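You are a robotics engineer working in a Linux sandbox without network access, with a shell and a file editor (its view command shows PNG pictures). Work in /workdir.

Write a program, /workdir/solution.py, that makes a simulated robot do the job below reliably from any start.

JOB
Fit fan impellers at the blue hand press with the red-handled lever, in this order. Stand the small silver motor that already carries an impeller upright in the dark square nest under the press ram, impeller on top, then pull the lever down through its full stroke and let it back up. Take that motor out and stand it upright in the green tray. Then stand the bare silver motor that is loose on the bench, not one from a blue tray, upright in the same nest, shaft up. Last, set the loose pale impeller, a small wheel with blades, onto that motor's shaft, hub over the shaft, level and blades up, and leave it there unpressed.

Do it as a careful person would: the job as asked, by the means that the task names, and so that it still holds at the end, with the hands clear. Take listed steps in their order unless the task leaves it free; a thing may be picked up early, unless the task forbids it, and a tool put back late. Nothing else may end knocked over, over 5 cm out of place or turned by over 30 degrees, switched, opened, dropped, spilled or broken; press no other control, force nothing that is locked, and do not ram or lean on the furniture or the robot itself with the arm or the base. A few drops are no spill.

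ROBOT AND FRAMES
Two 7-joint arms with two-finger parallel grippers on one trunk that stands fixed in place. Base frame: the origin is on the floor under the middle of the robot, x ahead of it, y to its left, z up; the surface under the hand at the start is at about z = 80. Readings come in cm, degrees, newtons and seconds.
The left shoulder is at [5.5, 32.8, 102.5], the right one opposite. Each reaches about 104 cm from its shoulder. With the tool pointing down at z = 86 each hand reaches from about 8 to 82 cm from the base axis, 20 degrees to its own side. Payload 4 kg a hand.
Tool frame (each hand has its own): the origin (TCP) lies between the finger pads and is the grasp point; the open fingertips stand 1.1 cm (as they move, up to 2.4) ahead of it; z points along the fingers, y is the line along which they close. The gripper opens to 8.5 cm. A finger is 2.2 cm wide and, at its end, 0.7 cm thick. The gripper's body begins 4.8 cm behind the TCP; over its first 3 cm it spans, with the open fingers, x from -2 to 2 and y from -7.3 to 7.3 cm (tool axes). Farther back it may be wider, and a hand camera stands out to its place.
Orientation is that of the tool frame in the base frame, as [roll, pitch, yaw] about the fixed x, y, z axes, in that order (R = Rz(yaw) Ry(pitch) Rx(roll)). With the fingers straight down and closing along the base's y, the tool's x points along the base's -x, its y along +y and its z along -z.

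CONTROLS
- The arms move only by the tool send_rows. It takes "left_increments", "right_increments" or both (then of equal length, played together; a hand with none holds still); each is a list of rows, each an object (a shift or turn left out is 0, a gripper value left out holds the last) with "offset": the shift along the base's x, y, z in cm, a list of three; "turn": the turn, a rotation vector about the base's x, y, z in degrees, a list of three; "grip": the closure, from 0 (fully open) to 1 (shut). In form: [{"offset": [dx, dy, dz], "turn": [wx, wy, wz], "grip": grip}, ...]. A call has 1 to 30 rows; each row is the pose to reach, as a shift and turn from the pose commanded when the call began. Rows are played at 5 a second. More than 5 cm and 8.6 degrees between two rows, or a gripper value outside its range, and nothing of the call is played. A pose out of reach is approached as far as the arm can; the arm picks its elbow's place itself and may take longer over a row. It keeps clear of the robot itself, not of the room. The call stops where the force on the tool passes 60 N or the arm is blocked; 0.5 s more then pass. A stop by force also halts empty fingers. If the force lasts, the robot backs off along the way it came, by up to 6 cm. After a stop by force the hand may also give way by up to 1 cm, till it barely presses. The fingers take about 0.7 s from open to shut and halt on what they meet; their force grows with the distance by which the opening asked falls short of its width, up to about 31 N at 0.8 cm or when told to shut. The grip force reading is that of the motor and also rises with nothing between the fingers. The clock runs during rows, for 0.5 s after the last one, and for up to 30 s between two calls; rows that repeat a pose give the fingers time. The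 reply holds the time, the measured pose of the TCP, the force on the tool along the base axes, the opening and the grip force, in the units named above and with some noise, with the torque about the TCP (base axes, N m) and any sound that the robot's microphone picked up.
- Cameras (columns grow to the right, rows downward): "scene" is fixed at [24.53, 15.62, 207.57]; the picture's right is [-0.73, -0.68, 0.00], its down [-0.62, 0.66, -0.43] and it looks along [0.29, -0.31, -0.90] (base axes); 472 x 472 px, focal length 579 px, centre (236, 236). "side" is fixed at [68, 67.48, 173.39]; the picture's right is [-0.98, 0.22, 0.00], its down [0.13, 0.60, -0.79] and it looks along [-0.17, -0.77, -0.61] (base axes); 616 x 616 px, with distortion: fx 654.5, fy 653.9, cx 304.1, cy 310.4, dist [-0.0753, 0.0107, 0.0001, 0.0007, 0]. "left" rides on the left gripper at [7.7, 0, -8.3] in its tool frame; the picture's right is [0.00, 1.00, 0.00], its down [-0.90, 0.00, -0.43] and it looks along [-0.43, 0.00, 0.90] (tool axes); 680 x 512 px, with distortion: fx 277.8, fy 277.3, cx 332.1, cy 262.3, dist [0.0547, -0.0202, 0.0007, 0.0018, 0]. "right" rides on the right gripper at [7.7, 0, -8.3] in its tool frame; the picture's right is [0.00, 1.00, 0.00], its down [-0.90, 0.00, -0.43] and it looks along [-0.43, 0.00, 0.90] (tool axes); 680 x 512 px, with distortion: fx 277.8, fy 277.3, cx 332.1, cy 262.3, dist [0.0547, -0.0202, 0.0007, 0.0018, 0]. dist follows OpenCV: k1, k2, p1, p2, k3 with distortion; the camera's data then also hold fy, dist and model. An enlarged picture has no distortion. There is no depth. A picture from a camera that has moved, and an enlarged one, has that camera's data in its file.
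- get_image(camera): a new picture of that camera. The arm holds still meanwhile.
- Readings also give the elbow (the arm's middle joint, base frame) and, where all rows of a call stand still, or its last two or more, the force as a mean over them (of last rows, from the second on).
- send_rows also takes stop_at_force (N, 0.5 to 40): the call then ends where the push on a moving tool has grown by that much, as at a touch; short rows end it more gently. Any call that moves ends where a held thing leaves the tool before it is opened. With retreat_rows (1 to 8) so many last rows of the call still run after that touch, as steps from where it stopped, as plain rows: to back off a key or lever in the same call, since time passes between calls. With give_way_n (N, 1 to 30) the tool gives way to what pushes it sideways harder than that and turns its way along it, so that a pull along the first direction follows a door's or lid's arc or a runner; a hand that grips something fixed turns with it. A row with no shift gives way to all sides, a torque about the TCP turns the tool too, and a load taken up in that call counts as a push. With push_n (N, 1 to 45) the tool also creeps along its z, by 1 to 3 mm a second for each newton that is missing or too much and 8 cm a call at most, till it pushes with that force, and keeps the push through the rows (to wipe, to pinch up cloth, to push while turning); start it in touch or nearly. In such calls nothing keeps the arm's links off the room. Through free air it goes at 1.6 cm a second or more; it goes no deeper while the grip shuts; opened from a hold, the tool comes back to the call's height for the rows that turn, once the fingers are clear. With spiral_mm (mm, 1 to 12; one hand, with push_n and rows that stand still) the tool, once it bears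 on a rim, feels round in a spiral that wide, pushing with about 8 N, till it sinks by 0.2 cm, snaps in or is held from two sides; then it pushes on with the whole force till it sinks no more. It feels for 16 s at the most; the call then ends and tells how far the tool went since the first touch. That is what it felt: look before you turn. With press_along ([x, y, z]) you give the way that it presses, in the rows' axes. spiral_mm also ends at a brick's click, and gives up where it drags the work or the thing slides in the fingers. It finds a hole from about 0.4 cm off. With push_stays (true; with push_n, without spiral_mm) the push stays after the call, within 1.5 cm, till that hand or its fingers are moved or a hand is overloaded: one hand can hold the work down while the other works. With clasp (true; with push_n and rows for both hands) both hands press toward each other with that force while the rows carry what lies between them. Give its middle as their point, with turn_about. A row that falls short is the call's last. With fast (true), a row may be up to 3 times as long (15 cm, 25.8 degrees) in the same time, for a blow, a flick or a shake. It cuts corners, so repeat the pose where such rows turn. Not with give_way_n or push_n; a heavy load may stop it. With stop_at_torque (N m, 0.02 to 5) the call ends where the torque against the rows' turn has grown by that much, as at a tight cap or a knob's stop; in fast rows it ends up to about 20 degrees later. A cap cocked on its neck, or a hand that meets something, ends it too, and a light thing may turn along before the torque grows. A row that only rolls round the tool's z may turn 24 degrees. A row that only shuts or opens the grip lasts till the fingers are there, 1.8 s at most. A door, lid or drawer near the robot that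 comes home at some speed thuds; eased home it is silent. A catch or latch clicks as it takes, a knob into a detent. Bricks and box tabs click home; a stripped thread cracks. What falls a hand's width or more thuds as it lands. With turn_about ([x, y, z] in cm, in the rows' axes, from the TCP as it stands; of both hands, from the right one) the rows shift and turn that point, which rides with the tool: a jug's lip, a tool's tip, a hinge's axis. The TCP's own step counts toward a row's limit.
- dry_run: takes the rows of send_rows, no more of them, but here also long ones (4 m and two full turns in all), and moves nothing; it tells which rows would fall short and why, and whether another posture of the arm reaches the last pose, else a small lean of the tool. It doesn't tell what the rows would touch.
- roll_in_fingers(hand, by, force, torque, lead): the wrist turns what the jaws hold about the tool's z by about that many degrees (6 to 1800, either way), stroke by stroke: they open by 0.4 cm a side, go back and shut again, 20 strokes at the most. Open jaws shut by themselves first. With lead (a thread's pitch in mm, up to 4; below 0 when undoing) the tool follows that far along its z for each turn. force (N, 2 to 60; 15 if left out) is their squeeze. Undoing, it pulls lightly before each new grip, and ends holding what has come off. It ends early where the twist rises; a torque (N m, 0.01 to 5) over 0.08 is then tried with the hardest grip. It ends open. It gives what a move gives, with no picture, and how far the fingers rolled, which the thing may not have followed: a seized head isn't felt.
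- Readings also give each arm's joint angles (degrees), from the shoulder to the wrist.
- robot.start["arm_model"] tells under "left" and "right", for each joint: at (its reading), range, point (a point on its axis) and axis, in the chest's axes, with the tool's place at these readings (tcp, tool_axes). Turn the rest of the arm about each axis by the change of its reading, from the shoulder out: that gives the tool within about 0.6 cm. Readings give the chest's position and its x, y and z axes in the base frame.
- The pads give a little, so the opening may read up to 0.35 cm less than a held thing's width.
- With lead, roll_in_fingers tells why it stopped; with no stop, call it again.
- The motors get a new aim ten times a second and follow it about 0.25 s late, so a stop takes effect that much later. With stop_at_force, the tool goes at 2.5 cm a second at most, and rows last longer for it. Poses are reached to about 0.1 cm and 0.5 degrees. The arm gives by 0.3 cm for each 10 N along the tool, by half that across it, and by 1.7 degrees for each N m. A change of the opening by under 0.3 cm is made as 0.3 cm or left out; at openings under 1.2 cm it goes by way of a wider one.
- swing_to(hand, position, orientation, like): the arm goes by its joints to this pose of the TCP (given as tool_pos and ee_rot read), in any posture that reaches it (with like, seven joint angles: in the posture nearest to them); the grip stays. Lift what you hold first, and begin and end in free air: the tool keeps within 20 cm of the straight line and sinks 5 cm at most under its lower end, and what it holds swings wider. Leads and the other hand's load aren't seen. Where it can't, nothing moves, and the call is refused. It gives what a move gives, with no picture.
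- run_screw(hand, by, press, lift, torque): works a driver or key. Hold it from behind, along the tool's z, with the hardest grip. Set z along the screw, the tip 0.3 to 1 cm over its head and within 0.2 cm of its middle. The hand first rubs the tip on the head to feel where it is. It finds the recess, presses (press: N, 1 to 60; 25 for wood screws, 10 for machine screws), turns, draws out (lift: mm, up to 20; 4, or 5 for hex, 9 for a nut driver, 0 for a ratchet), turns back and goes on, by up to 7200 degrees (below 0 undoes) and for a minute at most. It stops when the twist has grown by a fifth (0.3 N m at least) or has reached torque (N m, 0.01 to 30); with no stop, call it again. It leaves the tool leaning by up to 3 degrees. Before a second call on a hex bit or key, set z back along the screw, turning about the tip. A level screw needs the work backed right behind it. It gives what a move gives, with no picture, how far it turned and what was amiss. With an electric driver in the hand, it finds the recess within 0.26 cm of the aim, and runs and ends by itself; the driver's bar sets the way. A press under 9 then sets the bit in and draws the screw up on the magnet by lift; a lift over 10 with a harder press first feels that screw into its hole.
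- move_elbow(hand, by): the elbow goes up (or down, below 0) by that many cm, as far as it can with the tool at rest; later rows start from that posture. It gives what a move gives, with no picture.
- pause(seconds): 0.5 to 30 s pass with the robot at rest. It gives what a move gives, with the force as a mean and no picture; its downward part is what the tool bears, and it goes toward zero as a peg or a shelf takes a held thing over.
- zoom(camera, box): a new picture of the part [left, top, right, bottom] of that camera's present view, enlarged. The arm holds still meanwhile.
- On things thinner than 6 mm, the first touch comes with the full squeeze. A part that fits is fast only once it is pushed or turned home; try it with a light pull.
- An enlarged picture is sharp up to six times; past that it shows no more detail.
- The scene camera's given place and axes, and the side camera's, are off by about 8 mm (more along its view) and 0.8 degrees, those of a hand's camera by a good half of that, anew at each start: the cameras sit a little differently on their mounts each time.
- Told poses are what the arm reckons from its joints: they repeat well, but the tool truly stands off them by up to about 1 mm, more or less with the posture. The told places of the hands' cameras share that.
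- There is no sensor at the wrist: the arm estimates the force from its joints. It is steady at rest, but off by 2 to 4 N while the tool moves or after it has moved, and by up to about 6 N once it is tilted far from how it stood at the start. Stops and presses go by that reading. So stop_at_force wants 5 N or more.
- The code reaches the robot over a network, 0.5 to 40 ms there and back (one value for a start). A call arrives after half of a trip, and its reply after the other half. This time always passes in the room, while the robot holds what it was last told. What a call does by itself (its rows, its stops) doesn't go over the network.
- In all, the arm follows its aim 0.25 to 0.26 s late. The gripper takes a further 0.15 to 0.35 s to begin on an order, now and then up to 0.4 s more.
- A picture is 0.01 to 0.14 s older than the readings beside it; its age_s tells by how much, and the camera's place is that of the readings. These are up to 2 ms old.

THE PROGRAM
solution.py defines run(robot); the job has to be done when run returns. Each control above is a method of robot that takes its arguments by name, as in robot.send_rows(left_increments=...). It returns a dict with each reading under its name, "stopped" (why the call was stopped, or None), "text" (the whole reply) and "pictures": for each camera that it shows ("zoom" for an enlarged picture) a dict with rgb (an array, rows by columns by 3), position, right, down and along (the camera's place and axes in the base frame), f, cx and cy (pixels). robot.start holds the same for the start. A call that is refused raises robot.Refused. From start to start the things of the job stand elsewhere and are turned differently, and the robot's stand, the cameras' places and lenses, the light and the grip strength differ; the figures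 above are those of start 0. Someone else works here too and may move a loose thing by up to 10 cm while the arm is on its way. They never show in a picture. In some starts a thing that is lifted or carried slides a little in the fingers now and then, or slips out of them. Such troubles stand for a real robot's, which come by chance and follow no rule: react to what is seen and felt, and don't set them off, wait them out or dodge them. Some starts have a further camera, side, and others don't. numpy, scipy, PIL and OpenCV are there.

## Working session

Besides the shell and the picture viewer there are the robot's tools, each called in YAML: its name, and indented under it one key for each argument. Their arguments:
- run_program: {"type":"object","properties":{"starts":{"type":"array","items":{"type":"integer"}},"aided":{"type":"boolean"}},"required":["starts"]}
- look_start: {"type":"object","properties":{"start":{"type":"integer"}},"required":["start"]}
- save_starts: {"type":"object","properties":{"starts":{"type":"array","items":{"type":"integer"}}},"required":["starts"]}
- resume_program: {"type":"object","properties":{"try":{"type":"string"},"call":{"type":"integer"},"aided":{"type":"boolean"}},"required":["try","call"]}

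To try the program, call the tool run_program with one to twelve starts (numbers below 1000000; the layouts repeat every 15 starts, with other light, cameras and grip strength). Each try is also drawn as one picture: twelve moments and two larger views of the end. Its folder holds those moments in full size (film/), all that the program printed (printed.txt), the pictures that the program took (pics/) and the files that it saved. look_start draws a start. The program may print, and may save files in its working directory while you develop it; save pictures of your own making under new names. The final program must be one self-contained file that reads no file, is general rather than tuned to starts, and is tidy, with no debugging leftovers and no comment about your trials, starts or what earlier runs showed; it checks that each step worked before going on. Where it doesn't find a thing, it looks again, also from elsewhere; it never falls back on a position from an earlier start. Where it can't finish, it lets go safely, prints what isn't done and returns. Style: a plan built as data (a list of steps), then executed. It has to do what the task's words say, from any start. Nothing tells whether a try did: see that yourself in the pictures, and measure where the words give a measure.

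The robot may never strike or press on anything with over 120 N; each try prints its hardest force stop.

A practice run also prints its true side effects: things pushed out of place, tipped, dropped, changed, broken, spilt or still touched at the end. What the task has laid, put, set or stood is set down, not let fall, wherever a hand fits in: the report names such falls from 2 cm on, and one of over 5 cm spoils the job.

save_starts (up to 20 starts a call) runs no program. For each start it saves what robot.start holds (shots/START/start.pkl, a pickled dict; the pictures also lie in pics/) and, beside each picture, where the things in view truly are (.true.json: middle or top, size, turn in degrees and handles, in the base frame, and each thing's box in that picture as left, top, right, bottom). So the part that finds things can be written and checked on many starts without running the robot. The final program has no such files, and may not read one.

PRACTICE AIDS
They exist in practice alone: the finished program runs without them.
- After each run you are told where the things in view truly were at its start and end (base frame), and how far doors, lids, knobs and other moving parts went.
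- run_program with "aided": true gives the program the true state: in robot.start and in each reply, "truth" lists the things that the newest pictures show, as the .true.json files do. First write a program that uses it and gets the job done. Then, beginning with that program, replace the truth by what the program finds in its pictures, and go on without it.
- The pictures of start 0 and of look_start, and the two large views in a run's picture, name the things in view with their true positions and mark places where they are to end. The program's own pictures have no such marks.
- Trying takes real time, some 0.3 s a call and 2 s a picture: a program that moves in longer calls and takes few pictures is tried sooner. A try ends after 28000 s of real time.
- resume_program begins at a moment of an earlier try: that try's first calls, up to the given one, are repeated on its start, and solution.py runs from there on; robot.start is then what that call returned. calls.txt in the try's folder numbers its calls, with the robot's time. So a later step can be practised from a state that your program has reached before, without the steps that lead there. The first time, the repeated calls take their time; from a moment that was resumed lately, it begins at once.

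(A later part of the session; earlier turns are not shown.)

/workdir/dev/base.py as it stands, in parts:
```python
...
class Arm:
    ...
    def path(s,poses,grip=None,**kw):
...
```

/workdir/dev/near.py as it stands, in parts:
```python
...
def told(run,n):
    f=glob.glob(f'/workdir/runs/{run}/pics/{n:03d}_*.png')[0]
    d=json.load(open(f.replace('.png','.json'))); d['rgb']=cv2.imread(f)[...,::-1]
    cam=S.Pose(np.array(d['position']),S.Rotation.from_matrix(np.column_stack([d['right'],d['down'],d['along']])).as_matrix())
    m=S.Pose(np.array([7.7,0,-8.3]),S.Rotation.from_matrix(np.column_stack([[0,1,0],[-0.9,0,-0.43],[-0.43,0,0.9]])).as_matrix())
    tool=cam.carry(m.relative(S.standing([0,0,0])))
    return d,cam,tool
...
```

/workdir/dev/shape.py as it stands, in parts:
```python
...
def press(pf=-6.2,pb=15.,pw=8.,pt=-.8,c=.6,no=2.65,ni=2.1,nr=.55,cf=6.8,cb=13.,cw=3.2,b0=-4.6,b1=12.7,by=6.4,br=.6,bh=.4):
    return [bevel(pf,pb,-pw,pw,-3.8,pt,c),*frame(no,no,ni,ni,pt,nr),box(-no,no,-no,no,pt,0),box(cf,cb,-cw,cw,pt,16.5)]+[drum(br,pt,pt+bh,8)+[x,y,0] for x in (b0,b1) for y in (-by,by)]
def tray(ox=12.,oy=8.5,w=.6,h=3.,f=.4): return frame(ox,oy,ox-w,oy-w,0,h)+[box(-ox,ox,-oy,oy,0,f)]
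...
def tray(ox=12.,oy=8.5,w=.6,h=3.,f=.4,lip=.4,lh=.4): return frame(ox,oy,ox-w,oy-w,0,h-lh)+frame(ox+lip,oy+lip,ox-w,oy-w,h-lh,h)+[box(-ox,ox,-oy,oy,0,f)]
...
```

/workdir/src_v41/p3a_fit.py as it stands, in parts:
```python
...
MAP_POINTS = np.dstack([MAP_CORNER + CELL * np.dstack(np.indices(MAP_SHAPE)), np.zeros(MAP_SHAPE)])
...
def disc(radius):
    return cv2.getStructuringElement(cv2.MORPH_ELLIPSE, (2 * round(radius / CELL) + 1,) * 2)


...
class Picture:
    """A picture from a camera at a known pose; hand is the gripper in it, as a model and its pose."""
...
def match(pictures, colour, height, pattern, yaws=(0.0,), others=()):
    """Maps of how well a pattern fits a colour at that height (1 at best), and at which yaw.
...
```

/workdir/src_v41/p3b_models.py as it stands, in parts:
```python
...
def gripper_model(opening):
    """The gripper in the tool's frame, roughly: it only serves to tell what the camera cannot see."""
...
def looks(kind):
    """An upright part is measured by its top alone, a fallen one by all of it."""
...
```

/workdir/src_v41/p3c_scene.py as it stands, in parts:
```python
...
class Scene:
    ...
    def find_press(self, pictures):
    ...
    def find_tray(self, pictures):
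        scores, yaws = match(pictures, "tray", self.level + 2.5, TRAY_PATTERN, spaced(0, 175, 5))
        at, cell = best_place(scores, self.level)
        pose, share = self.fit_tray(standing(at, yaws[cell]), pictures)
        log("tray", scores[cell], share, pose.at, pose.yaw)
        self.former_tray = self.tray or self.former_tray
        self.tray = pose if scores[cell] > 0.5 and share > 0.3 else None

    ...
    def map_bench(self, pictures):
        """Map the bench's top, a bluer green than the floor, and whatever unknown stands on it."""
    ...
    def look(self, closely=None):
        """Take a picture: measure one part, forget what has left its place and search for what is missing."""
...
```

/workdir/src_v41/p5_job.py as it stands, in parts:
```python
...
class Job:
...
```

```bash
cd /workdir && cat src/p0_head.py src/p1_arm.py src/p2_parts.py
```

```text
"""Fit fan impellers at the hand press.

PLAN, at the end of this file, lists the steps; run() carries them out, and tries a step again
after a new look where its check fails. The left arm does the work with its fingers nearly level,
so that the hand fits under the press head; the right arm stands aside. Things are found by colour
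in the pictures of the hand's camera and then measured by fitting their edges.

Lengths are in cm, angles in degrees and forces in N, in the base frame unless another is named.
"""
from collections.abc import Callable
from contextlib import suppress
from dataclasses import dataclass, replace
from functools import cache, cached_property
from itertools import chain, product

import cv2
import numpy as np
from scipy import ndimage, optimize, spatial
from scipy.spatial.transform import Rotation

UP = np.array([0.0, 0.0, 1.0])


class Trouble(Exception):
    """Something did not go as planned; the step may be tried again after a new look."""


class FellShort(Trouble):
    """The arm did not get to a pose."""


class NoWay(Trouble):
    """A part cannot be taken where it stands in a way that suits its place."""


def unit(vector):
    return vector / np.linalg.norm(vector, axis=-1, keepdims=True)


def turn(vector):
    """Rotation matrix of a rotation vector."""
    return Rotation.from_rotvec(vector, degrees=True).as_matrix()


def turn_between(first, second):
    """Rotation vector that takes the first set of axes to the second."""
    return Rotation.from_matrix(second @ first.T).as_rotvec(degrees=True)


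def heading(yaw):
    return np.array([np.cos(np.radians(yaw)), np.sin(np.radians(yaw)), 0.0])


def pointing(yaw, tilt):
    """The direction that is raised by tilt from straight down, toward the heading."""
    yaw, tilt = np.broadcast_arrays(np.radians(yaw), np.radians(tilt))
    return np.stack([np.sin(tilt) * np.cos(yaw), np.sin(tilt) * np.sin(yaw), -np.cos(tilt)], -1)


def tool_axes(yaw, tilt):
    """The tool's axes with the fingers pointing that way and the camera on top."""
    x, z = pointing(yaw, tilt + 90), pointing(yaw, tilt)
    return np.column_stack([x, np.cross(z, x), z])


def spaced(low, high, step):
    """Even steps of at most that size, both ends included."""
    return np.linspace(low, high, int(np.ceil(abs(high - low) / step - 1e-9)) + 1)


def grid(*axes):
    """Every combination of the values, one to a row."""
    return np.stack(np.meshgrid(*axes, indexing="ij"), -1).reshape(-1, len(axes)).astype(float)


def ring(radius, height, count):
    angle = np.linspace(0, 2 * np.pi, count, endpoint=False)
    return np.column_stack([radius * np.cos(angle), radius * np.sin(angle), np.full(count, height)])


def turned(profile, sides):
    """Corners of a round solid, from its (radius, height) pairs."""
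    return np.vstack([ring(radius, height, sides) for radius, height in profile])


@dataclass
class Pose:
    """Where a thing is: its origin (a part's foot, the nest's floor, under the tray's middle) and axes."""
    at: np.ndarray
    axes: np.ndarray

    def place(self, points):
        return self.at + np.asarray(points, float) @ self.axes.T

    def local(self, points):
        return (points - self.at) @ self.axes

    def carry(self, other):
        """The pose that is given in this one's frame."""
        return Pose(self.place(other.at), self.axes @ other.axes)

    def relative(self, other):
        """The other pose in this one's frame."""
        return Pose(self.local(other.at), self.axes.T @ other.axes)

    @property
    def yaw(self):
        return np.degrees(np.arctan2(self.axes[1, 0], self.axes[0, 0]))

    @property
    def lean(self):
        return np.degrees(np.arccos(np.clip(self.axes[2, 2], -1, 1)))


def standing(at, yaw=0.0):
    return Pose(np.array(at, float), turn(yaw * UP))


# ------------------------------------------------------------------------------------------ the arm

FULL_OPENING = 8.5
STEEP = 45  # a hand tilted by less than this works from above
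UPPER_ARM, FOREARM, WRIST_TO_TCP = 42.1, 31.4, 31.0


class Arm:
    """One arm: moves that are checked against the readings, and its kinematics."""

    def __init__(self, robot, side):
        self.robot, self.side, self.reply = robot, side, robot.start
        model = robot.start["arm_model"][side]
        chest, origin = np.array(robot.start["chest axes"]).T, np.array(robot.start["chest position"])
        self.model_angles, self.limits = np.array(model["at"]), np.array(model["range"])
        self.model_points = np.array(model["point"]) @ chest.T + origin
        self.model_axes = unit(np.array(model["axis"]) @ chest.T)
        self.model_tool = chest @ model["tcp"] + origin, chest @ np.array(model["tool_axes"]).T
        self.shoulder = self.model_points[1]

    def reading(self, name):
        return np.array(self.reply[f"{self.side}_{name}"], float)

    @property
    def position(self):
        return self.reading("tool_pos")

    @property
    def axes(self):
        return Rotation.from_euler("xyz", self.reading("ee_rot"), degrees=True).as_matrix()

    @property
    def pose(self):
        return Pose(self.position, self.axes)

    @property
    def yaw(self):
        """The hand's heading, counted from the direction in which the arm reaches out."""
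        closing, line = self.axes[:, 1], self.position - self.shoulder
        outward = np.degrees(np.arctan2(line[1], line[0]))
        return outward + (np.degrees(np.arctan2(closing[0], -closing[1])) - outward + 180) % 360 - 180

    @property
    def tilt(self):
        return np.degrees(np.arctan2(self.axes[2, 0], -self.axes[2, 2]))

    @property
    def opening(self):
        return float(self.reading("grip_width"))

    def forward(self, angles):
        """Position and axes of the tool at these joint angles."""
        axes, shift = np.eye(3), np.zeros(3)
        for point, axis, angle in zip(self.model_points, self.model_axes, angles - self.model_angles):
            joint = turn(axis * angle)
            shift, axes = shift + axes @ (point - joint @ point), axes @ joint
        return axes @ self.model_tool[0] + shift, axes @ self.model_tool[1]

    def posture(self, pose, tilt):
        """Joint angles for a pose, elbow on top; the wrist bends down for a steep hand, else up."""
        position, axes = pose[:3], tool_axes(pose[3], tilt)

        def error(angles):
            reached, reached_axes = self.forward(angles)
            return np.r_[reached - position, 0.5 * turn_between(reached_axes, axes), 0.1 * angles[2]]

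        wrist = position - WRIST_TO_TCP * axes[:, 2] - self.shoulder
        guess = [-np.degrees(np.arctan2(wrist[1], wrist[0])), 40, 0, 100, 0, 60 if tilt < STEEP else -60, 0]
        result = optimize.least_squares(error, guess, bounds=(self.limits[:, 0] + 4, self.limits[:, 1] - 4))
        if result.cost > 0.01:
            raise Trouble("no posture reaches the pose")
        return result.x

    def elbow_on_top(self, wrists):
        """The highest elbow for these wrist places, where all joints have the most room."""
        line = wrists - self.shoulder
        span = np.linalg.norm(line, axis=-1, keepdims=True)
        line = line / span
        along = (UPPER_ARM ** 2 - FOREARM ** 2 + span ** 2) / (2 * span)
        across = np.sqrt(np.maximum(UPPER_ARM ** 2 - along ** 2, 0))
        return self.shoulder + along * line + across * unit(UP - line[..., 2:] * line)

    def slack(self, positions, yaw, tilt):
        """About how many cm these tool poses keep from the arm's limits and from a straight wrist."""
        wrists = positions - WRIST_TO_TCP * pointing(yaw, tilt)
        line = wrists - self.shoulder
        span = np.linalg.norm(line, axis=-1)
        forearm = unit(wrists - self.elbow_on_top(wrists))
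        bend = np.degrees(np.arccos(np.clip(np.sum(forearm * pointing(yaw, tilt), -1), -1, 1)))
        twist = np.abs(yaw - np.degrees(np.arctan2(line[..., 1], line[..., 0])))
        return np.minimum.reduce([span - 27, 70.5 - span, wrists[..., 0] - 19,
                                  (bend - 13) / 2, (105 - bend) / 2, (140 - twist) / 4])

    def swing(self, angles):
        """Go along the straight line in joint space, in hops short enough to be predictable."""
        start = self.reading("joint angles")
        for part in spaced(0, 1, 36 / max(np.abs(angles - start).max(), 36))[1:]:
            like = start + part * (angles - start)
            position, axes = self.forward(like)
            orientation = Rotation.from_matrix(axes).as_euler("xyz", degrees=True)
            self.reply = self.robot.swing_to(hand=self.side, position=position.tolist(),
                                             orientation=orientation.tolist(), like=like.tolist())
            if self.reply["stopped"]:
                raise Trouble(f"the {self.side} arm was stopped: {self.reply['stopped']}")

    def raise_elbow(self):
        top = self.elbow_on_top(self.position - WRIST_TO_TCP * self.axes[:, 2])
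        sunk = top[2] - self.reading("elbow")[2]
        if sunk > 3:
            self.reply = self.robot.move_elbow(hand=self.side, by=float(sunk - 0.5))

    def send(self, poses, origin=None, **options):
        """One call of rows; origin is the commanded pose, where a load bends the arm off it."""
        position, axes = origin or (self.position, self.axes)
        rows = [{"offset": (p - position).tolist(), "turn": turn_between(axes, a).tolist()} for p, a in poses]
        self.reply = self.robot.send_rows(**{f"{self.side}_increments": rows}, **options)
        log(*[">> " + line[:150] for line in self.reply["text"].split("\n") if "heard" in line or "out of reach" in line])
        return self.reply["stopped"]

    def follow(self, waypoints, step):
        """Go through the waypoints in free air, at most step cm to a row."""
        poses = [(self.position, self.axes)]
        for position, axes in waypoints:
            last, last_axes = poses[-1]
            rotation = turn_between(last_axes, axes)
            rows = max(np.linalg.norm(position - last) / step, np.linalg.norm(rotation) / min(3 * step, 7), 1)
            poses += [(last + t * (position - last), turn(t * rotation) @ last_axes)
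                      for t in spaced(0, 1, 1 / rows)[1:]]
        for first in range(1, len(poses), 30):
            if first > 1:
                self.raise_elbow()
            part = poses[first:first + 30]
            if self.send(part):
                log("STOP", self.reply["stopped"], first, self.position, self.opening)
                raise Trouble(f"the arm was stopped: {self.reply['stopped']}")
            if np.linalg.norm(self.position - part[-1][0]) > 0.7:
                raise FellShort("the arm fell short of its aim")

    def shift(self, offset, step=2.0):
        self.follow([(self.position + offset, self.axes)], step)

    def settle(self):
        self.reply = self.robot.pause(seconds=0.5)

    def feel_along(self, offset, force):
        """Creep by an offset, or until something pushes back; tells whether it did."""
        rows = [(self.position + part * offset, self.axes) for part in spaced(0, 1, 0.45 / np.linalg.norm(offset))[1:]]
        return bool(self.send(rows, stop_at_force=force))

    def lower_to_touch(self, depth, aside=0.0):
        """Sink slowly until the held thing bears on something; tells whether it did."""
        rows = [(self.position + aside - d * UP, self.axes) for d in spaced(0, depth, max(0.1, depth / 29))[1:]]
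        return bool(self.send(rows, stop_at_force=5))

    def set_opening(self, width):
        rows = [{"grip": float(np.clip(1 - width / FULL_OPENING, 0, 1))}]
        self.reply = self.robot.send_rows(**{f"{self.side}_increments": rows})


# ---------------------------------------------------------------------------------------- the parts

def pad_tip(opening):
    """How far the fingertips stand ahead of the TCP; they swing forward as they close."""
    return np.sqrt(32.5 - (opening / 2 - 0.6) ** 2) - 3.28


@dataclass(frozen=True)
class Grip:
    """How a part is taken: the hand's tilt, the TCP's place from the part's foot, the openings."""
    tilt: float
    back: float
    up: float
    opening: float
    width: float
    blind: bool = False  # whether the part cannot be measured in the shut fingers
    turn: float | None = None  # the hand's heading from the part's, where that matters
    slide: float = 2.3  # how far the part can sink in the fingers and still be held

    def tool(self, spots):
        """Hand poses (x, y, z, yaw) for a part whose foot and approach are given in the same form."""
        spots = np.asarray(spots, float)
        yaw = np.radians(spots[..., 3])
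        return spots + np.stack([-self.back * np.cos(yaw), -self.back * np.sin(yaw), self.up + 0 * yaw, 0 * yaw], -1)

    def approach(self, yaw):
        """The hand's heading for a part that has this one."""
        return (yaw + (self.turn or 0) + 210) % 360 - 210


@dataclass(frozen=True, eq=False)
class Kind:
    """A loose part as it stands upright."""
    name: str
    bulk: tuple  # cylinders: radius, bottom, top
    wheel: float | None  # the height of its impeller
    repose: tuple  # the angles by which its axis can rise when it has fallen over on level ground
    grips: tuple
    fallen, rise, rest = False, 90, standing([0, 0, 0])

    @property
    def upright(self):
        return self

    @property
    def middle(self):
        return self.bulk[-1][2] / 2 * UP

    @cached_property
    def solids(self):
        return [turned([(radius, bottom), (radius, top)], 16) for radius, bottom, top in self.bulk]


@dataclass(frozen=True)
class Fallen:
    """A part that has fallen over, from the ground under its middle; its top points along x and rises by an angle."""
    upright: Kind
    rise: float
    fallen = True

    @property
    def name(self):
        return f"fallen {self.upright.name}"

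    @cached_property
    def rest(self):
        """The frame of the upright part."""
        axes = turn([0, 90 - self.rise, 0])
        lowest = (np.vstack(self.upright.solids) @ axes[2]).min()
        return Pose(np.array([-axes[0] @ self.upright.middle, 0, -lowest]), axes)

    @cached_property
    def solids(self):
        return [self.rest.place(solid) for solid in self.upright.solids]

    @property
    def raised(self):
        """What it is, and how it is held, once the hand has turned it up; an overturned impeller takes two turns."""
        if self.upright is not WHEEL:
            return self.upright, LOW_ON_THE_BODY
        return (WHEEL, WHEEL.grips[0]) if self.rise > -45 else (Fallen(WHEEL, 0), ON_EDGE)

    def handles(self, side, tilt):
        """Where a hand with this heading and tilt can pinch it: the height, the width and the angle off square.

        The motor with the loose impeller is never taken by its ends: the fingers would press the impeller on.
        """
        part, (along, across, _) = self.upright, heading(side)
        skew = np.degrees(np.arcsin(abs(across) * np.cos(np.radians(self.rise))))
        tilt_to_axis = tilt + (90 - self.rise) * along
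        if skew < 46 and (part is BARE or part is not WHEEL and tilt_to_axis >= LOW_ON_THE_BODY.tilt):
            yield MOTOR_BODY / 2, 2 * MOTOR_RADIUS, skew
        if skew < 46 and (part is WHEEL or part is not BARE and tilt_to_axis < 130):
            yield part.wheel + 0.45, 2 * WHEEL_RADIUS, skew
        if skew > 54 and part is not FITTED:
            yield part.middle[2], 2 * part.middle[2] + 0.3, 90 - skew

    @cached_property
    def grips(self):
        """The grip with which the hand can turn it up, then those that only serve to move it, best first."""
        form, last = self.raised
        x, _, z = self.rest.place(form.rest.local([-last.back, 0, last.up]))
        first = Grip(last.tilt - form.rise + self.rise, -x, z, last.width + 1.8, last.width, True, 0)
        if self.rise == -90:
            return replace(first, turn=None), *WHEEL.grips
        rated = []
        for side, tilt, lift in product(spaced(-180, 165, 15), (66, 25, 0, 71, 75), spaced(0, 2, 0.5)):
            for height, width, skew in self.handles(side, tilt):
                (ahead, _, down), tip = pointing(0, tilt) * [1, 1, -1], pad_tip(width)
                handle, below = self.rest.place([0, 0, height]), tip * down + 1.1 * ahead
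                back = (tip - 1.15) * ahead - handle @ heading(side)
                up = max(handle[2] + (tip - 1.15) * down, below + 0.3) + lift
                opening = min(width + 1.8 + skew / 25, FULL_OPENING)
                if up - below < handle[2] + (0.2 if width > 6 else -0.4):
                    rated.append((skew + 10 * lift, Grip(tilt, back, up, opening, width, True, side)))
        return first, *(grip for _, grip in sorted(rated, key=lambda each: each[0]))


MOTOR_RADIUS, MOTOR_BODY, SHAFT_TIP = 1.4, 3.8, 5.3
WHEEL_RADIUS, WHEEL_HEIGHT, BLADE_PITCH = 2.6, 1.55, 360 / 11
BY_THE_BODY = Grip(tilt=70, back=1.35, up=2.7, opening=6.4, width=2.8, slide=1.8)
LOW_ON_THE_BODY = Grip(tilt=64, back=1.45, up=2.3, opening=6.4, width=2.8)
ON_EDGE = Grip(tilt=66, back=1.7, up=3.0, opening=6.8, width=5.2, blind=True, turn=0)

FITTED = Kind("motor with the loose impeller", ((MOTOR_RADIUS, 0, 4.7), (WHEEL_RADIUS, 4.7, 6.3)), 4.7, (14,),
              (BY_THE_BODY, Grip(tilt=70, back=0.7, up=5.7, opening=6.6, width=5.2)))
PRESSED = Kind("pressed motor", ((MOTOR_RADIUS, 0, 4.2), (WHEEL_RADIUS, 4.2, 5.8)), 4.2, (16,),
               (Grip(tilt=70, back=1.35, up=2.55, opening=6.4, width=2.8, slide=1.8),
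                Grip(tilt=70, back=0.7, up=5.0, opening=6.6, width=5.2)))
BARE = Kind("bare motor", ((MOTOR_RADIUS, 0, SHAFT_TIP),), None, (0,),
            (Grip(tilt=70, back=1.1, up=2.75, opening=5.4, width=2.8),
             Grip(tilt=70, back=1.2, up=5.95, opening=3.6, width=0.3, blind=True)))
WHEEL = Kind("impeller", ((WHEEL_RADIUS, 0, WHEEL_HEIGHT),), 0.0, (-90, 0),
             (Grip(tilt=66, back=0.7, up=2.05, opening=6.8, width=5.2, slide=1.5),
              Grip(tilt=0, back=0.0, up=2.5, opening=6.6, width=5.2),
              Grip(tilt=25, back=0.3, up=2.6, opening=6.6, width=5.2)))

# The press, from the middle of the nest's floor: x toward its column, y to the left.
NEST_HEIGHT, NEST_HALF, NEST_OUTER, NEST_RIM = 3.8, 2.13, 2.65, 0.5
PLATE = (-6.1, 14.85, -8.0, 8.0, -0.8)  # front, back, right, left, top
PRESS_STANDING = (PLATE, (6.5, 15.0, -3.7, 3.7, 40.0))
PRESS_HANGING = ((-1.5, 1.5, -1.5, 1.5, 11.3), (-3.2, 12.0, -3.7, 3.7, 16.5), (0.5, 12.0, -8.0, 0.0, 18.5))
LEVER_PIVOT, LEVER_REST, LEVER_STROKE, LEVER_GRIP = np.array([3.0, -6.0, 21.1]), 72.9, 100.0, 20.5

TRAY_HALF, TRAY_WALL, TRAY_HEIGHT, TRAY_FLOOR = np.array([12.4, 8.9]), 0.8, 2.9, 0.4


def rectangle(front, back, right, left, height=0.0):
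    return np.array([[front, right, height], [back, right, height], [back, left, height], [front, left, height]])


def tray_walls(height):
    (x, y), wall = TRAY_HALF, TRAY_WALL
    return [rectangle(*wall_box, height) for wall_box in
            ((-x, x, -y, wall - y), (-x, x, y - wall, y), (-x, wall - x, -y, y), (x - wall, x, -y, y))]
```

View /workdir/runs/041_start141/pics/144_left.png

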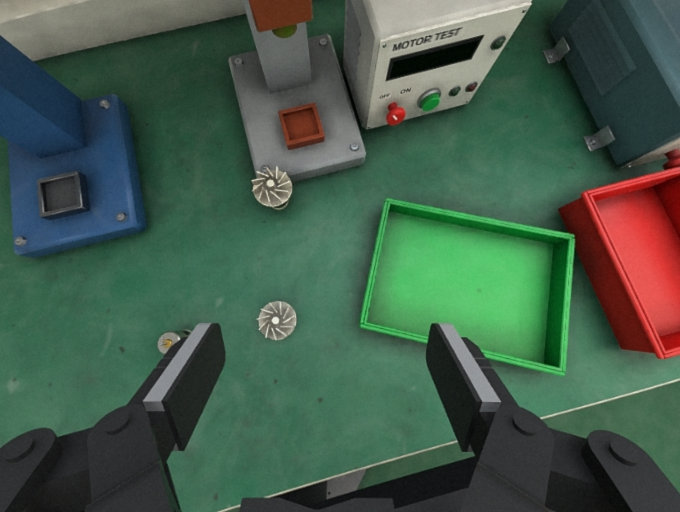

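```bash
cd /workdir && sed -n 95,200p runs/041_start141/calls.txt | cut -c1-200; cat dev/room_dbg.py; cat dev/mishap.py
```

```text
95 171.2 s send_rows
96 172.7 s swing_to
97 174.0 s send_rows
98 175.0 s pause
99 175.0 s get_image
100 176.4 s pause
101 176.4 s zoom
102 181.0 s pause
103 181.0 s zoom
104 187.1 s send_rows
105 188.1 s pause
106 188.1 s get_image
107 189.4 s pause
108 189.4 s zoom
109 190.8 s pause
110 190.8 s zoom
111 195.8 s pause
112 195.8 s zoom
113 200.5 s pause
114 200.5 s zoom
115 206.9 s send_rows
116 207.9 s pause
117 208.0 s get_image
118 209.2 s pause
119 209.2 s zoom
120 212.7 s send_rows
121 216.2 s send_rows
122 217.9 s move_elbow
123 220.3 s swing_to
124 222.7 s swing_to
125 225.0 s swing_to
126 227.4 s swing_to
127 230.2 s send_rows
128 231.2 s pause
129 231.2 s get_image
130 232.2 s pause
131 232.2 s zoom
132 233.2 s send_rows
133 236.3 s send_rows
134 237.7 s send_rows
135 246.2 s send_rows
136 247.5 s send_rows
137 249.5 s send_rows
138 250.5 s pause
139 250.5 s get_image
140 251.7 s pause
141 251.8 s zoom
142 261.1 s send_rows
143 262.1 s pause
144 262.1 s get_image
145 270.9 s send_rows
146 271.9 s pause
147 271.9 s get_image
148 281.5 s send_rows
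149 282.5 s pause
150 282.5 s get_image
151 291.7 s send_rows
152 292.7 s pause
153 292.7 s get_image
154 301.4 s pause
155 301.4 s get_image
156 310.6 s pause
157 310.6 s get_image
import sys,pickle,glob; sys.path.insert(0,'/workdir/dev')
from shots import *
st=pickle.load(open(sorted(glob.glob('/workdir/shots/*/start.pkl'))[0],'rb'))
class R: start=st
arm=S.Arm(R,'left')
def scene_at(run,t_survey):
    ss=shots(run); full=[s for s in ss if not s['args'] and t_survey[0]<=s['time']<=t_survey[1]]
    pic,sc,d=load(ss[-1]); 
    after=[s for s in ss if s['time']>t_survey[1]]
    _,sc2,_=load(after[0] if after else ss[-1])
    sc2.map_bench([load(s)[0] for s in full]); sc.bench,sc.clutter=sc2.bench,sc2.clutter
    return sc,len(full)
def roompic(sc):
    room=S.Room(sc); im=np.zeros(S.MAP_SHAPE+(3,),np.uint8); im[sc.bench]=(0,80,0)
    f=np.where(np.isfinite(room.floor),np.clip((room.floor-80)*12+60,0,255),0); im[...,2]=f; im[np.isfinite(room.ceiling),0]=200
    return im[::-1,::-1]
if __name__=='__main__':
    a,n=scene_at('027_start72',(170,192)); b,m=scene_at('027_start73',(0,45)); print(n,m,b.press.at,b.press.yaw,{k.name:v.at for k,v in b.parts.items()})
    cv2.imwrite('/workdir/v/t.png',np.hstack([roompic(a),roompic(b)]))
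    room=S.Room(b); here=np.array([[77.59,18.02,93.29,-8.12]])
    for m in S.MARGINS: print(m,room.limits(here,S.hand_cloud(66,6.8),m))
    print(arm.slack(here[:,:3],-8,66))


# ---- practice harness: lets parts go in mid-carry, or knocks them over, to produce fallen parts
MISHAP = dict(kinds=MISHAP_KINDS, left=dict())
_follow = Job.follow


def _rng(job, name):
    return np.random.default_rng(int(np.asarray(job.robot.start["pictures"]["left"]["rgb"], np.int64).sum()) + len(name))


def _follow_and_lose(self, path, tilts, step):
    load = self.scene.load
    name = load and load.kind.name
    if load is None or name not in MISHAP["kinds"] or MISHAP["left"].get(name, 1) == 0:
        return _follow(self, path, tilts, step)
    MISHAP["left"][name] = 0
    rng = _rng(self, name)
    cut = int(len(path) * rng.uniform(*MISHAP["kinds"][name]))
    _follow(self, path[:max(cut, 3)], tilts, step)
    arm, room = self.arm, Room(self.scene)
    if load.kind is not WHEEL:
        for lift, tilt, roll in ((1.2, -42, 0), (2.0, 0, 42 * rng.choice([-1, 1]))):
            axes = tool_axes(arm.yaw, arm.tilt + tilt) @ turn([0, 0, roll])
            cloud = hand_cloud(0, load.grip.opening) @ tool_axes(0, 0) @ (turn(-arm.yaw * UP) @ axes).T
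            here = self.here + [0, 0, lift + MISHAP['kinds'].get('high', 0), 0]
            low, high = room.limits(np.array([here, here + np.r_[-3 * heading(arm.yaw) + 2 * UP, 0]]), cloud, 1.5)
            if low.max() + 0.5 < here[2] < high.min() - 3 and here[2] + cloud[:, 2].min() > self.scene.level + 0.7:
                start = arm.axes
                rotation = turn_between(start, axes)
                arm.follow([(here[:3], start), (here[:3], axes)], 1.0)
                arm.set_opening(load.grip.opening)
                arm.follow([(here[:3] - 3 * heading(here[3]) + 2 * UP, axes), (here[:3] - 3 * heading(here[3]) + 2 * UP, tool_axes(here[3], arm.tilt if tilt else load.grip.tilt))], 1.5)
                break
        else:
            arm.set_opening(load.grip.opening)
    else:
        arm.set_opening(6.8)
    log("MISHAP", name, self.here)
    raise Trouble("practice mishap")


Job.follow = _follow_and_lose
_put = Job.put


def _put_and_knock(self, kind, place):
    """Knock a motor over in the nest: a bare or fitted one once it is there, a pressed one before it is taken."""
    name = "knock " + kind.name
    due = name in MISHAP["kinds"] and MISHAP["left"].get(name, 1)
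    if not (due and kind is PRESSED):
        _put(self, kind, place)
    if due and (kind is PRESSED or isinstance(place, Nest)):
        MISHAP["left"][name] = 0
        arm, at, way = self.arm, self.scene.parts[kind].at, heading(_rng(self, name).uniform(*MISHAP["kinds"][name]))
        self.travel(Nest().viewpoint(self.scene), 70, 0)
        axes = arm.axes
        tip = at + (3.2 if kind is BARE else 5.0) * UP - 1.9 * axes[:, 2]
        reach = kind.bulk[-1][0] + 1.5
        arm.follow([(np.r_[(tip - reach * way)[:2], arm.position[2]], axes), (tip - reach * way, axes)], 1.0)
        arm.feel_along((reach + 1.2) * way, 12)
        arm.shift(3 * UP)
        arm.set_opening(6)
        log("MISHAP", name, way)
        del self.scene.parts[kind]
        raise Trouble("practice mishap")


Job.put = _put_and_knock
_arm_follow = Arm.follow


def _arm_follow_and_lose(self, waypoints, step):
    """Open the fingers somewhere on the last approach to a place."""
    job = LOG.job
    load = job and job.scene.load
    name = load and "late " + load.kind.name
    if name in MISHAP["kinds"] and MISHAP["left"].get(name, 1) and len(waypoints) == 3 and step == 1.0:
        MISHAP["left"][name] = 0
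        part = _rng(job, name).uniform(*MISHAP["kinds"][name])
        first, second = waypoints[:2]
        goal = first[0] + part * (second[0] - first[0])
        _arm_follow(self, [first], step)
        count = int(np.linalg.norm(goal - self.position)) + 1
        rows = [{"offset": ((goal - self.position) * min(k / count, 1)).tolist()} for k in range(1, count + 1)]
        rows[max(count - 2, 0)]["grip"] = 1 - load.grip.opening / FULL_OPENING
        self.reply = self.robot.send_rows(left_increments=rows)
        log("MISHAP", name, part, job.here)
        raise Trouble("practice mishap")
    return _arm_follow(self, waypoints, step)


Arm.follow = _arm_follow_and_lose
_carry = Job.carry


def _carry_and_spill(self, place, spot=None):
    """Open the fingers, moving forward, over a chosen patch of the press."""
    kind, grip = self.scene.load.kind, self.scene.load.grip
    name = "edge " + kind.name
    if name not in MISHAP["kinds"] or not MISHAP["left"].get(name, 1) or not place.final:
        return _carry(self, place, spot)
    MISHAP["left"][name] = 0
    rng, room, press = _rng(self, name), Room(self.scene), self.scene.press
    cloud = np.vstack([hand_cloud(grip.tilt, grip.width, kind, grip), hand_cloud(grip.tilt, grip.opening)])
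    for _ in range(20):
        x0, x1, y0, y1, speed = MISHAP["kinds"][name]
        yaw = press.yaw + rng.uniform(-25, 15)
        end = grip.tool(np.r_[press.place([rng.uniform(x0, x1), rng.uniform(y0, y1), 0]), yaw])
        poses = end - np.outer(np.arange(6, -1, -1) * speed, np.r_[heading(yaw), 0])
        low, high = room.limits(poses, cloud, 0.6)
        poses[:, 2] = max(low.max() + 1.2, self.scene.level + grip.up + 2.5)
        if poses[0, 2] > high.min() - 1:
            continue
        path = route(self.arm, room, self.here, poses[0], cloud, grip.tilt, self.scene.level + grip.up + 2.5)
        if path is not None:
            _follow(self, np.vstack([self.here, path]), (grip.tilt, grip.tilt), 1.8)
            rows = [{"offset": (pose[:3] - poses[0, :3]).tolist()} for pose in poses[1:]]
            rows[2]["grip"] = 1 - grip.opening / FULL_OPENING
            self.arm.reply = self.robot.send_rows(left_increments=rows)
            log("MISHAP", name, press.local(end[:3] + grip.back * heading(yaw)))
            raise Trouble("practice mishap")
    return _carry(self, place, spot)


Job.carry = _carry_and_spill


_spots = Shaft.spots


def _spots_off(self, scene):
    """Falsify the shaft's place once."""
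    if "miss" in MISHAP["kinds"] and MISHAP["left"].get("miss", 1):
        MISHAP["left"]["miss"] = 0
        rng = _rng(LOG.job, "miss")
        off = rng.uniform(*MISHAP["kinds"]["miss"]) * heading(rng.uniform(0, 360))
        scene.parts[BARE] = Pose(scene.parts[BARE].at + off, scene.parts[BARE].axes)
        log("MISHAP miss", off)
    return _spots(self, scene)


Shaft.spots = _spots_off
```

```bash
cd /workdir && cat dev/shots.py | head -60; cat dev/log.py; sed -n 1,101p src/p3b_models.py; grep -n "def match" -A32 src/p3a_fit.py
```

```text
import sys,glob,json,os,pickle
sys.path.insert(0,'/workdir')
import numpy as np, cv2
import solution as S
def shots(run):
    f=open(f'/workdir/runs/{run}/shots.pkl','rb'); out=[]
    while True:
        try: out.append(pickle.load(f))
        except EOFError: break
    fs=[f for f in sorted(glob.glob(f'/workdir/runs/{run}/pics/*.png'),key=lambda f:int(os.path.basename(f).split('_')[0])) if not os.path.basename(f).startswith('000')]
    fs=fs[len(fs)-len(out):]
    for s,f in zip(out,fs): s['file']=f
    return out
KINDS={k.name:k for k in (S.FITTED,S.PRESSED,S.BARE,S.WHEEL)}
KINDS.update({"fallen "+k.name:S.Fallen(k,k.repose[0]) for k in list(KINDS.values())}); KINDS["overturned impeller"]=S.Fallen(S.WHEEL,-90)
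def load(s):
    d=json.load(open(s['file'].replace('.png','.json'))); d['rgb']=cv2.imread(s['file'])[...,::-1]
    tool=S.Pose(*s['tool'])
    pic=S.Picture(d,S.Pose(*s['camera']),[(S.gripper_model(s['opening']),tool)])
    class A: side='left'; pose=tool
    class R: start={'pictures':{'left':None}}
    sc=S.Scene(R,A); sc.press=s['press'] and S.Pose(*s['press']); sc.tray=s['tray'] and S.Pose(*s['tray'])
    sc.parts={KINDS[k]:S.Pose(*v) for k,v in s['parts'].items()}
    sc.mounting=tool.relative(pic.camera); sc.picture=lambda *a,**k:pic
    return pic,sc,d
def tiles(images,cols,H,out='/workdir/v/t.png'):
    ims=[cv2.resize(i,(H,H)) for i in images]
    while len(ims)%cols: ims.append(np.zeros_like(ims[0]))
    cv2.imwrite(out,np.vstack([np.hstack(ims[i:i+cols]) for i in range(0,len(ims),cols)]))
def label(im,text):
    im=np.ascontiguousarray(im); cv2.putText(im,text,(6,28),cv2.FONT_HERSHEY_SIMPLEX,0.9*im.shape[0]/512,(0,255,255),2); return im


class LOG:
    job = None
    count = 0


def log(*items):
    def show(x):
        if isinstance(x, np.ndarray):
            return "[" + " ".join(f"{v:.2f}" for v in x) + "]"
        return f"{x:.2f}" if isinstance(x, (float, np.floating)) else str(x)
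    if LOG.job is not None and items:
        with open("log.txt", "a") as f:
            f.write(f"{LOG.job.arm.reply['time']:.0f} " + " ".join(map(show, items)) + "\n")


def _dump_pictures(original):
    def picture(self, *a, **k):
        import pickle
        p = original(self, *a, **k)
        if p is not None and LOG.job is not None:
            LOG.count += 1
            flat = lambda q: None if q is None else (q.at, q.axes)
            pickle.dump(dict(n=LOG.count, time=self.arm.reply["time"], camera=flat(p.camera), tool=flat(self.arm.pose), opening=self.arm.opening,
                             press=flat(self.press), tray=flat(self.tray), parts={k.name: flat(v) for k, v in self.parts.items()}, args=a),
                        open("shots.pkl", "ab"))
        return p
    return picture


Scene.picture = _dump_pictures(Scene.picture)


def _dump_trouble(original):
    def recover(self):
        import pickle, sys, traceback
        sc, flat = self.scene, lambda q: None if q is None else (q.at, q.axes)
        pickle.dump(dict(time=self.arm.reply["time"], reply={k: v for k, v in self.arm.reply.items() if k.startswith("left")},
                         press=flat(sc.press), tray=flat(sc.tray), parts={k.name: flat(v) for k, v in sc.parts.items()},
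                         bench=None if sc.bench is None else np.packbits(sc.bench), clutter=None if sc.clutter is None else np.packbits(sc.clutter),
                         model={k: self.robot.start[k] for k in ("arm_model", "chest axes", "chest position")}),
                    open("troubles.pkl", "ab"))
        return original(self)
    return recover


Job.recover = _dump_trouble(Job.recover)
# ---------------------------------------------------------------------------------- how things look

def block(x, y, z):
    """Corners of a box, from its bounds."""
    return grid(x, y, z)


def walls(outer, inner, heights):
    """Four walls round the origin, from their outer and inner half sizes."""
    (x, y), (i, j) = outer, inner
    return [solid for side in (-1, 1) for solid in (block([-x, x], [side * j, side * y], heights),
                                                    block([side * i, side * x], [-y, y], heights))]


def pad_model(opening):
    """Both finger pads in the tool's frame: a light plate and its dark rubber, rounded at the tip."""
    tip, arc = pad_tip(opening), np.radians([0, 30, 60, 90])
    half = np.vstack([[1.1, tip - 3.74], np.column_stack([0.6 + 0.5 * np.cos(arc), tip - 0.5 + 0.5 * np.sin(arc)])])
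    outline = np.vstack([half, half * [-1, 1]])
    return Model([np.array([[x, side * (opening / 2 + y), z] for x, z in outline for y in layer])
                  for side in (-1, 1) for layer in ((0, 0.147), (0.147, 0.655))], 0.1)


def gripper_model(opening):
    """The gripper in the tool's frame, roughly: it only serves to tell what the camera cannot see."""
    tip, inner = pad_tip(opening), opening / 2
    solids = [block([-3.9, 3.9], [-2.2, 2.2], [-12, -6.2])]
    for side in ([1, 1, 1], [1, -1, 1]):
        solids += [block([-1.15, 1.15], [inner - 0.03, inner + 0.7], [tip - 3.8, tip + 0.03]) * side,
                   np.vstack([block([-0.9, 0.9], [inner + 0.6, inner + 1.3], [tip - 0.6]),
                              block([-1.4, 1.4], [inner + 0.1, inner + 2.0], [tip - 4.0])]) * side,
                   np.vstack([block([-1.9, 1.9], [inner + 0.1, inner + 2.6], [tip - 4.3]),
                              block([-2.0, 2.0], [0.6, 8.5], [-8.5])]) * side]
    return Model(solids, 5.0)


WHEEL_SOLIDS = [turned([(2.55, 0), (2.59, 0.04), (2.59, 0.11), (2.55, 0.15)], 24),
                turned([(0.49, 0.15), (0.49, 1.46), (0.4, WHEEL_HEIGHT)], 12),
                *[block([0.735, 0.858], [0.648, 2.355], [0.15, 1.35]) @ turn(blade * BLADE_PITCH * UP)
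                  for blade in range(11)]]
MOTOR_SOLIDS = [turned([(1.34, 0), (1.41, 0.07), (1.41, 0.62)], 20),
                turned([(1.38, 0.62), (1.38, 3.685), (1.265, MOTOR_BODY)], 20),
                turned([(0.475, MOTOR_BODY), (0.475, 4.05), (0.425, 4.1)], 12),
                turned([(0.123, 4.1), (0.123, SHAFT_TIP)], 10)]
LYING_MOTOR_SOLIDS = [turned([(1.39, 0.03), (1.41, 0.62)], 40), turned([(1.39, 0.62), (1.37, 3.74)], 40),
                      *MOTOR_SOLIDS[2:]]
WHEEL_MODEL, MOTOR_MODEL = Model(WHEEL_SOLIDS, 0.2), Model(MOTOR_SOLIDS, 0.1)
PRESS_MODEL = Model([np.vstack([block([-5.6, 14.35], [-7.5, 7.5], [-NEST_HEIGHT, -0.8]),
                                block([-6.1, 14.85], [-8, 8], [-3.3, -1.3])]),
                     *walls((2.65, 2.65), (2.13, 2.13), [-0.8, 0.5]), block([-2.6, 2.6], [-2.6, 2.6], [-0.8, 0]),
                     *[turned([(0.57, -0.8), (0.57, -0.5)], 10) + bolt for bolt in grid([-4.6, 13], [-6.5, 6.5], [0])],
                     np.vstack([block([6.87, 14], [-3.2, 3.2], [-0.8]), block([5.5, 12], [-3.2, 3.2], [16.5])]),
                     block([-1.2, 1.2], [-1.2, 1.2], [11.3, 16.5]), block([-3.2, 12], [-3.7, 3.7], [16.5, 24.8])], 0.4)
TRAY_MODEL = Model([block([-12, 12], [-8.5, 8.5], [0, TRAY_FLOOR]),
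                    *walls(TRAY_HALF - 0.4, TRAY_HALF - TRAY_WALL, [0, 2.6]),
                    *walls(TRAY_HALF, TRAY_HALF - TRAY_WALL, [2.6, TRAY_HEIGHT])], 0.6)

PRESS_PATTERN = [(rectangle(-10, 6, -12, 12), -0.3), (rectangle(-6.5, 6, -8.5, 8.5), 0),
                 (rectangle(-5.6, 6, -7.5, 7.5), 0.45), (rectangle(-2.6, 2.6, -2.6, 2.6), -0.25)]
TRAY_PATTERN = [(rectangle(-15, 15, -11.5, 11.5), -0.5), (rectangle(-12.4, 12.4, -8.9, 8.9), 0.5)]
WHEEL_PATTERN = [(ring(radius, 0, 24), weight) for radius, weight in ((3.9, -0.5), (2.9, 0), (2.4, 0.35), (1.7, 0.15))]
MOTOR_PATTERN = [(ring(radius, 0, 24), weight)
                 for radius, weight in ((2.4, -0.4), (1.6, 0), (1.15, 0.45), (0.6, 0), (0.35, -0.15))]
HEAP_PATTERN = [(ring(radius, 0, 24), weight) for radius, weight in ((5.4, -0.5), (4.2, 0), (1.2, 0.5))]


@dataclass(frozen=True)
class Looks:
    """How a part shows in pictures."""
    model: Model  # the edges that are fitted
    seat: Pose  # that model's place on the part
    good: float  # the share of them that a good fit matches
    bulk: Model  # what it hides
    height: float  # of the pale face by which it is searched for
    radius: float
    pattern: list
    spins: tuple  # turns about its axis from which fits are begun

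    def starts(self, pose):
        return [pose.carry(self.seat).carry(standing([0, 0, 0], spin)) for spin in self.spins]


@cache
def whole_model(part):
    wheel = [] if part is BARE else [solid + part.wheel * UP for solid in WHEEL_SOLIDS]
    return Model(wheel if part is WHEEL else wheel + LYING_MOTOR_SOLIDS, 0.15)


@cache
def looks(kind):
    """An upright part is measured by its top alone, a fallen one by all of it."""
    part, bulk = kind.upright, Model(kind.solids, 1.0)
    spins = (0,) if part is BARE else tuple(np.arange(4) * BLADE_PITCH / 4)
    if kind.fallen:
        height = kind.rest.place(part.middle)[2]
        return Looks(whole_model(part), kind.rest, 0.84, bulk, height, 0.7, HEAP_PATTERN, spins)
    if kind is BARE:
        return Looks(MOTOR_MODEL, kind.rest, 0.45, bulk, MOTOR_BODY, 0.9, MOTOR_PATTERN, spins)
    return Looks(WHEEL_MODEL, standing(kind.wheel * UP), 0.55, bulk, kind.wheel + 0.6, 1.9, WHEEL_PATTERN, spins)


219:def match(pictures, colour, height, pattern, yaws=(0.0,), others=()):
220-    """Maps of how well a pattern fits a colour at that height (1 at best), and at which yaw.
221-
222-    The pattern is a list of outlines drawn one over the other, each with the weight of its field:
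223-    above 0 where the colour should be, below 0 where it should not. What shows one of the other
224-    things does not count as that colour.
225-    """
226-    votes = 0
227-    for picture in pictures:
228-        vote = 2 * picture.colours[colour] * picture.uncovered(others) - 1
229-        votes += picture.chart(np.dstack([vote * picture.past_hand, picture.past_hand]), height)
230-    chart = votes[..., 0] / np.maximum(votes[..., 1], 1)
231-    half = round(max(np.linalg.norm(outline, axis=1).max() for outline, _ in pattern) / CELL)
232-    scores = []
233-    for yaw in yaws:
234-        fields = np.full((2 * half + 1,) * 2, -1, np.float32)
235-        for number, (outline, _) in enumerate(pattern):
236-            draw(fields, outline @ turn(yaw * UP).T, number, corner=-half * CELL)
237-        kernel = sum(weight * (fields == number) / np.sum(fields == number)
238-                     for number, (_, weight) in enumerate(pattern))
239-        scores.append(cv2.filter2D(chart, -1, kernel, borderType=cv2.BORDER_CONSTANT))
240-    return np.max(scores, axis=0), np.array(yaws)[np.argmax(scores, axis=0)]
241-
242-
```

```bash
cd /workdir && cat > dev/c141.py <<'E'
import sys; sys.path.insert(0,'/workdir/dev')
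from near import *
run='041_start141'
def pic(n):
    d,cam,tool=told(run,n); return S.Picture(d,cam,[(S.gripper_model(8.5 if n<30 else 6.4),tool)])
job=S.Job(R); sc=job.scene
pics=[pic(n) for n in (13,24,27)]
sc.find_press(pics); sc.find_tray(pics)
print(sc.press.at,sc.press.yaw,sc.tray.at)
sc.map_bench(pics)
depth=S.ndimage.distance_transform_edt(sc.clutter)*S.CELL
ims=[]
for n in (105,123,131,144):
    p=pic(n); look=S.looks(S.PRESSED); im=cv2.imread(glob.glob(f'/workdir/runs/{run}/pics/{n:03d}_*.png')[0])
    level=sc.level+0.1
    scores=S.match([p],'pale',level+look.height,look.pattern)[0]*sc.bench
    peaks=(scores>0.5)&(scores==cv2.dilate(scores,S.disc(3)))
    print(n,[(round(float(s),2),a[:2].round().tolist(),round(float(d),1)) for s,a,d in sorted(zip(scores[peaks],S.MAP_POINTS[peaks],depth[peaks]),key=lambda e:-e[0])[:8]])
    ims.append(im)
cv2.imwrite('/workdir/v/t.png',np.vstack([np.hstack(ims[:2]),np.hstack(ims[2:])]))
E
python dev/c141.py
```

```text
[67.51429207  8.11288908 83.83042005] 0.023328408367029447 [ 43.00337652 -40.42466306  80.03042005]
105 [(0.58, [64.0, -27.0], 0.5), (0.51, [68.0, -18.0], 0.8)]
123 [(0.83, [44.0, -10.0], 0.0)]
131 [(0.67, [76.0, 28.0], 0.0), (0.58, [44.0, -13.0], 0.4), (0.58, [64.0, -28.0], 0.2), (0.55, [61.0, -18.0], 0.0)]
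144 [(0.69, [61.0, -19.0], 0.0), (0.59, [44.0, -16.0], 1.9), (0.52, [64.0, -30.0], 0.0)]
```

View /workdir/v/t.png

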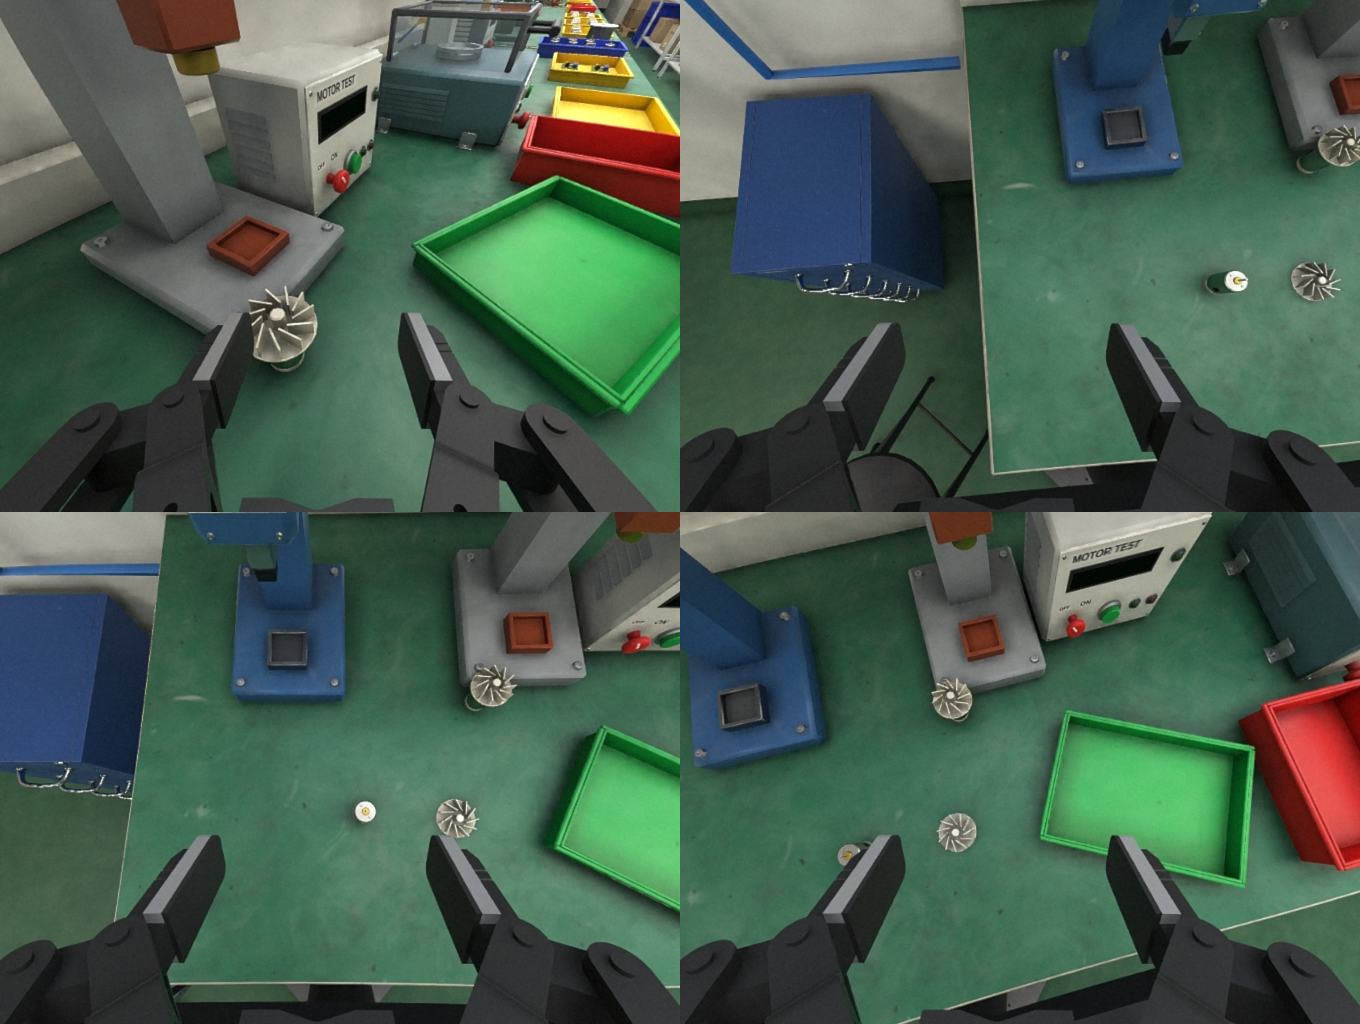

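```bash
cd /workdir && grep -n "cell_of" src/*.py && grep -n "^MAP_\|^CELL" -A1 src/p3a_fit.py && grep -n "def cell_of" -A4 src/p3a_fit.py && cat dev/sub.py
```

```text
src/p3a_fit.py:8:def cell_of(point):
src/p5_job.py:102:        feet = feet[np.array([inland[cell_of(foot)] > 6 for foot in feet]) & (scene.ground(BARE, feet) == scene.level)]
3:CELL, EDGE_WAYS = 0.25, 8
4:MAP_CORNER, MAP_SHAPE = np.array([-10.0, -80.0]), (480, 720)
5:MAP_POINTS = np.dstack([MAP_CORNER + CELL * np.dstack(np.indices(MAP_SHAPE)), np.zeros(MAP_SHAPE)])
6-
8:def cell_of(point):
9-    return tuple(np.clip(np.round((point[:2] - MAP_CORNER) / CELL), 0, np.subtract(MAP_SHAPE, 1)).astype(int))
10-
11-
12-def draw(chart, points, value, corner=MAP_CORNER):
def sub(f,*pairs):
    s=open('/workdir/src/'+f).read()
    for a,b in pairs:
        assert s.count(a)==1,(f,a,s.count(a))
        s=s.replace(a,b)
    open('/workdir/src/'+f,'w').write(s)
def between(f,a,b,new):
    s=open('/workdir/src/'+f).read(); assert s.count(a)==1,(f,a,s.count(a)); i=s.index(a); j=s.index(b,i) if b else len(s)
    open('/workdir/src/'+f,'w').write(s[:i]+new+s[j:])
```

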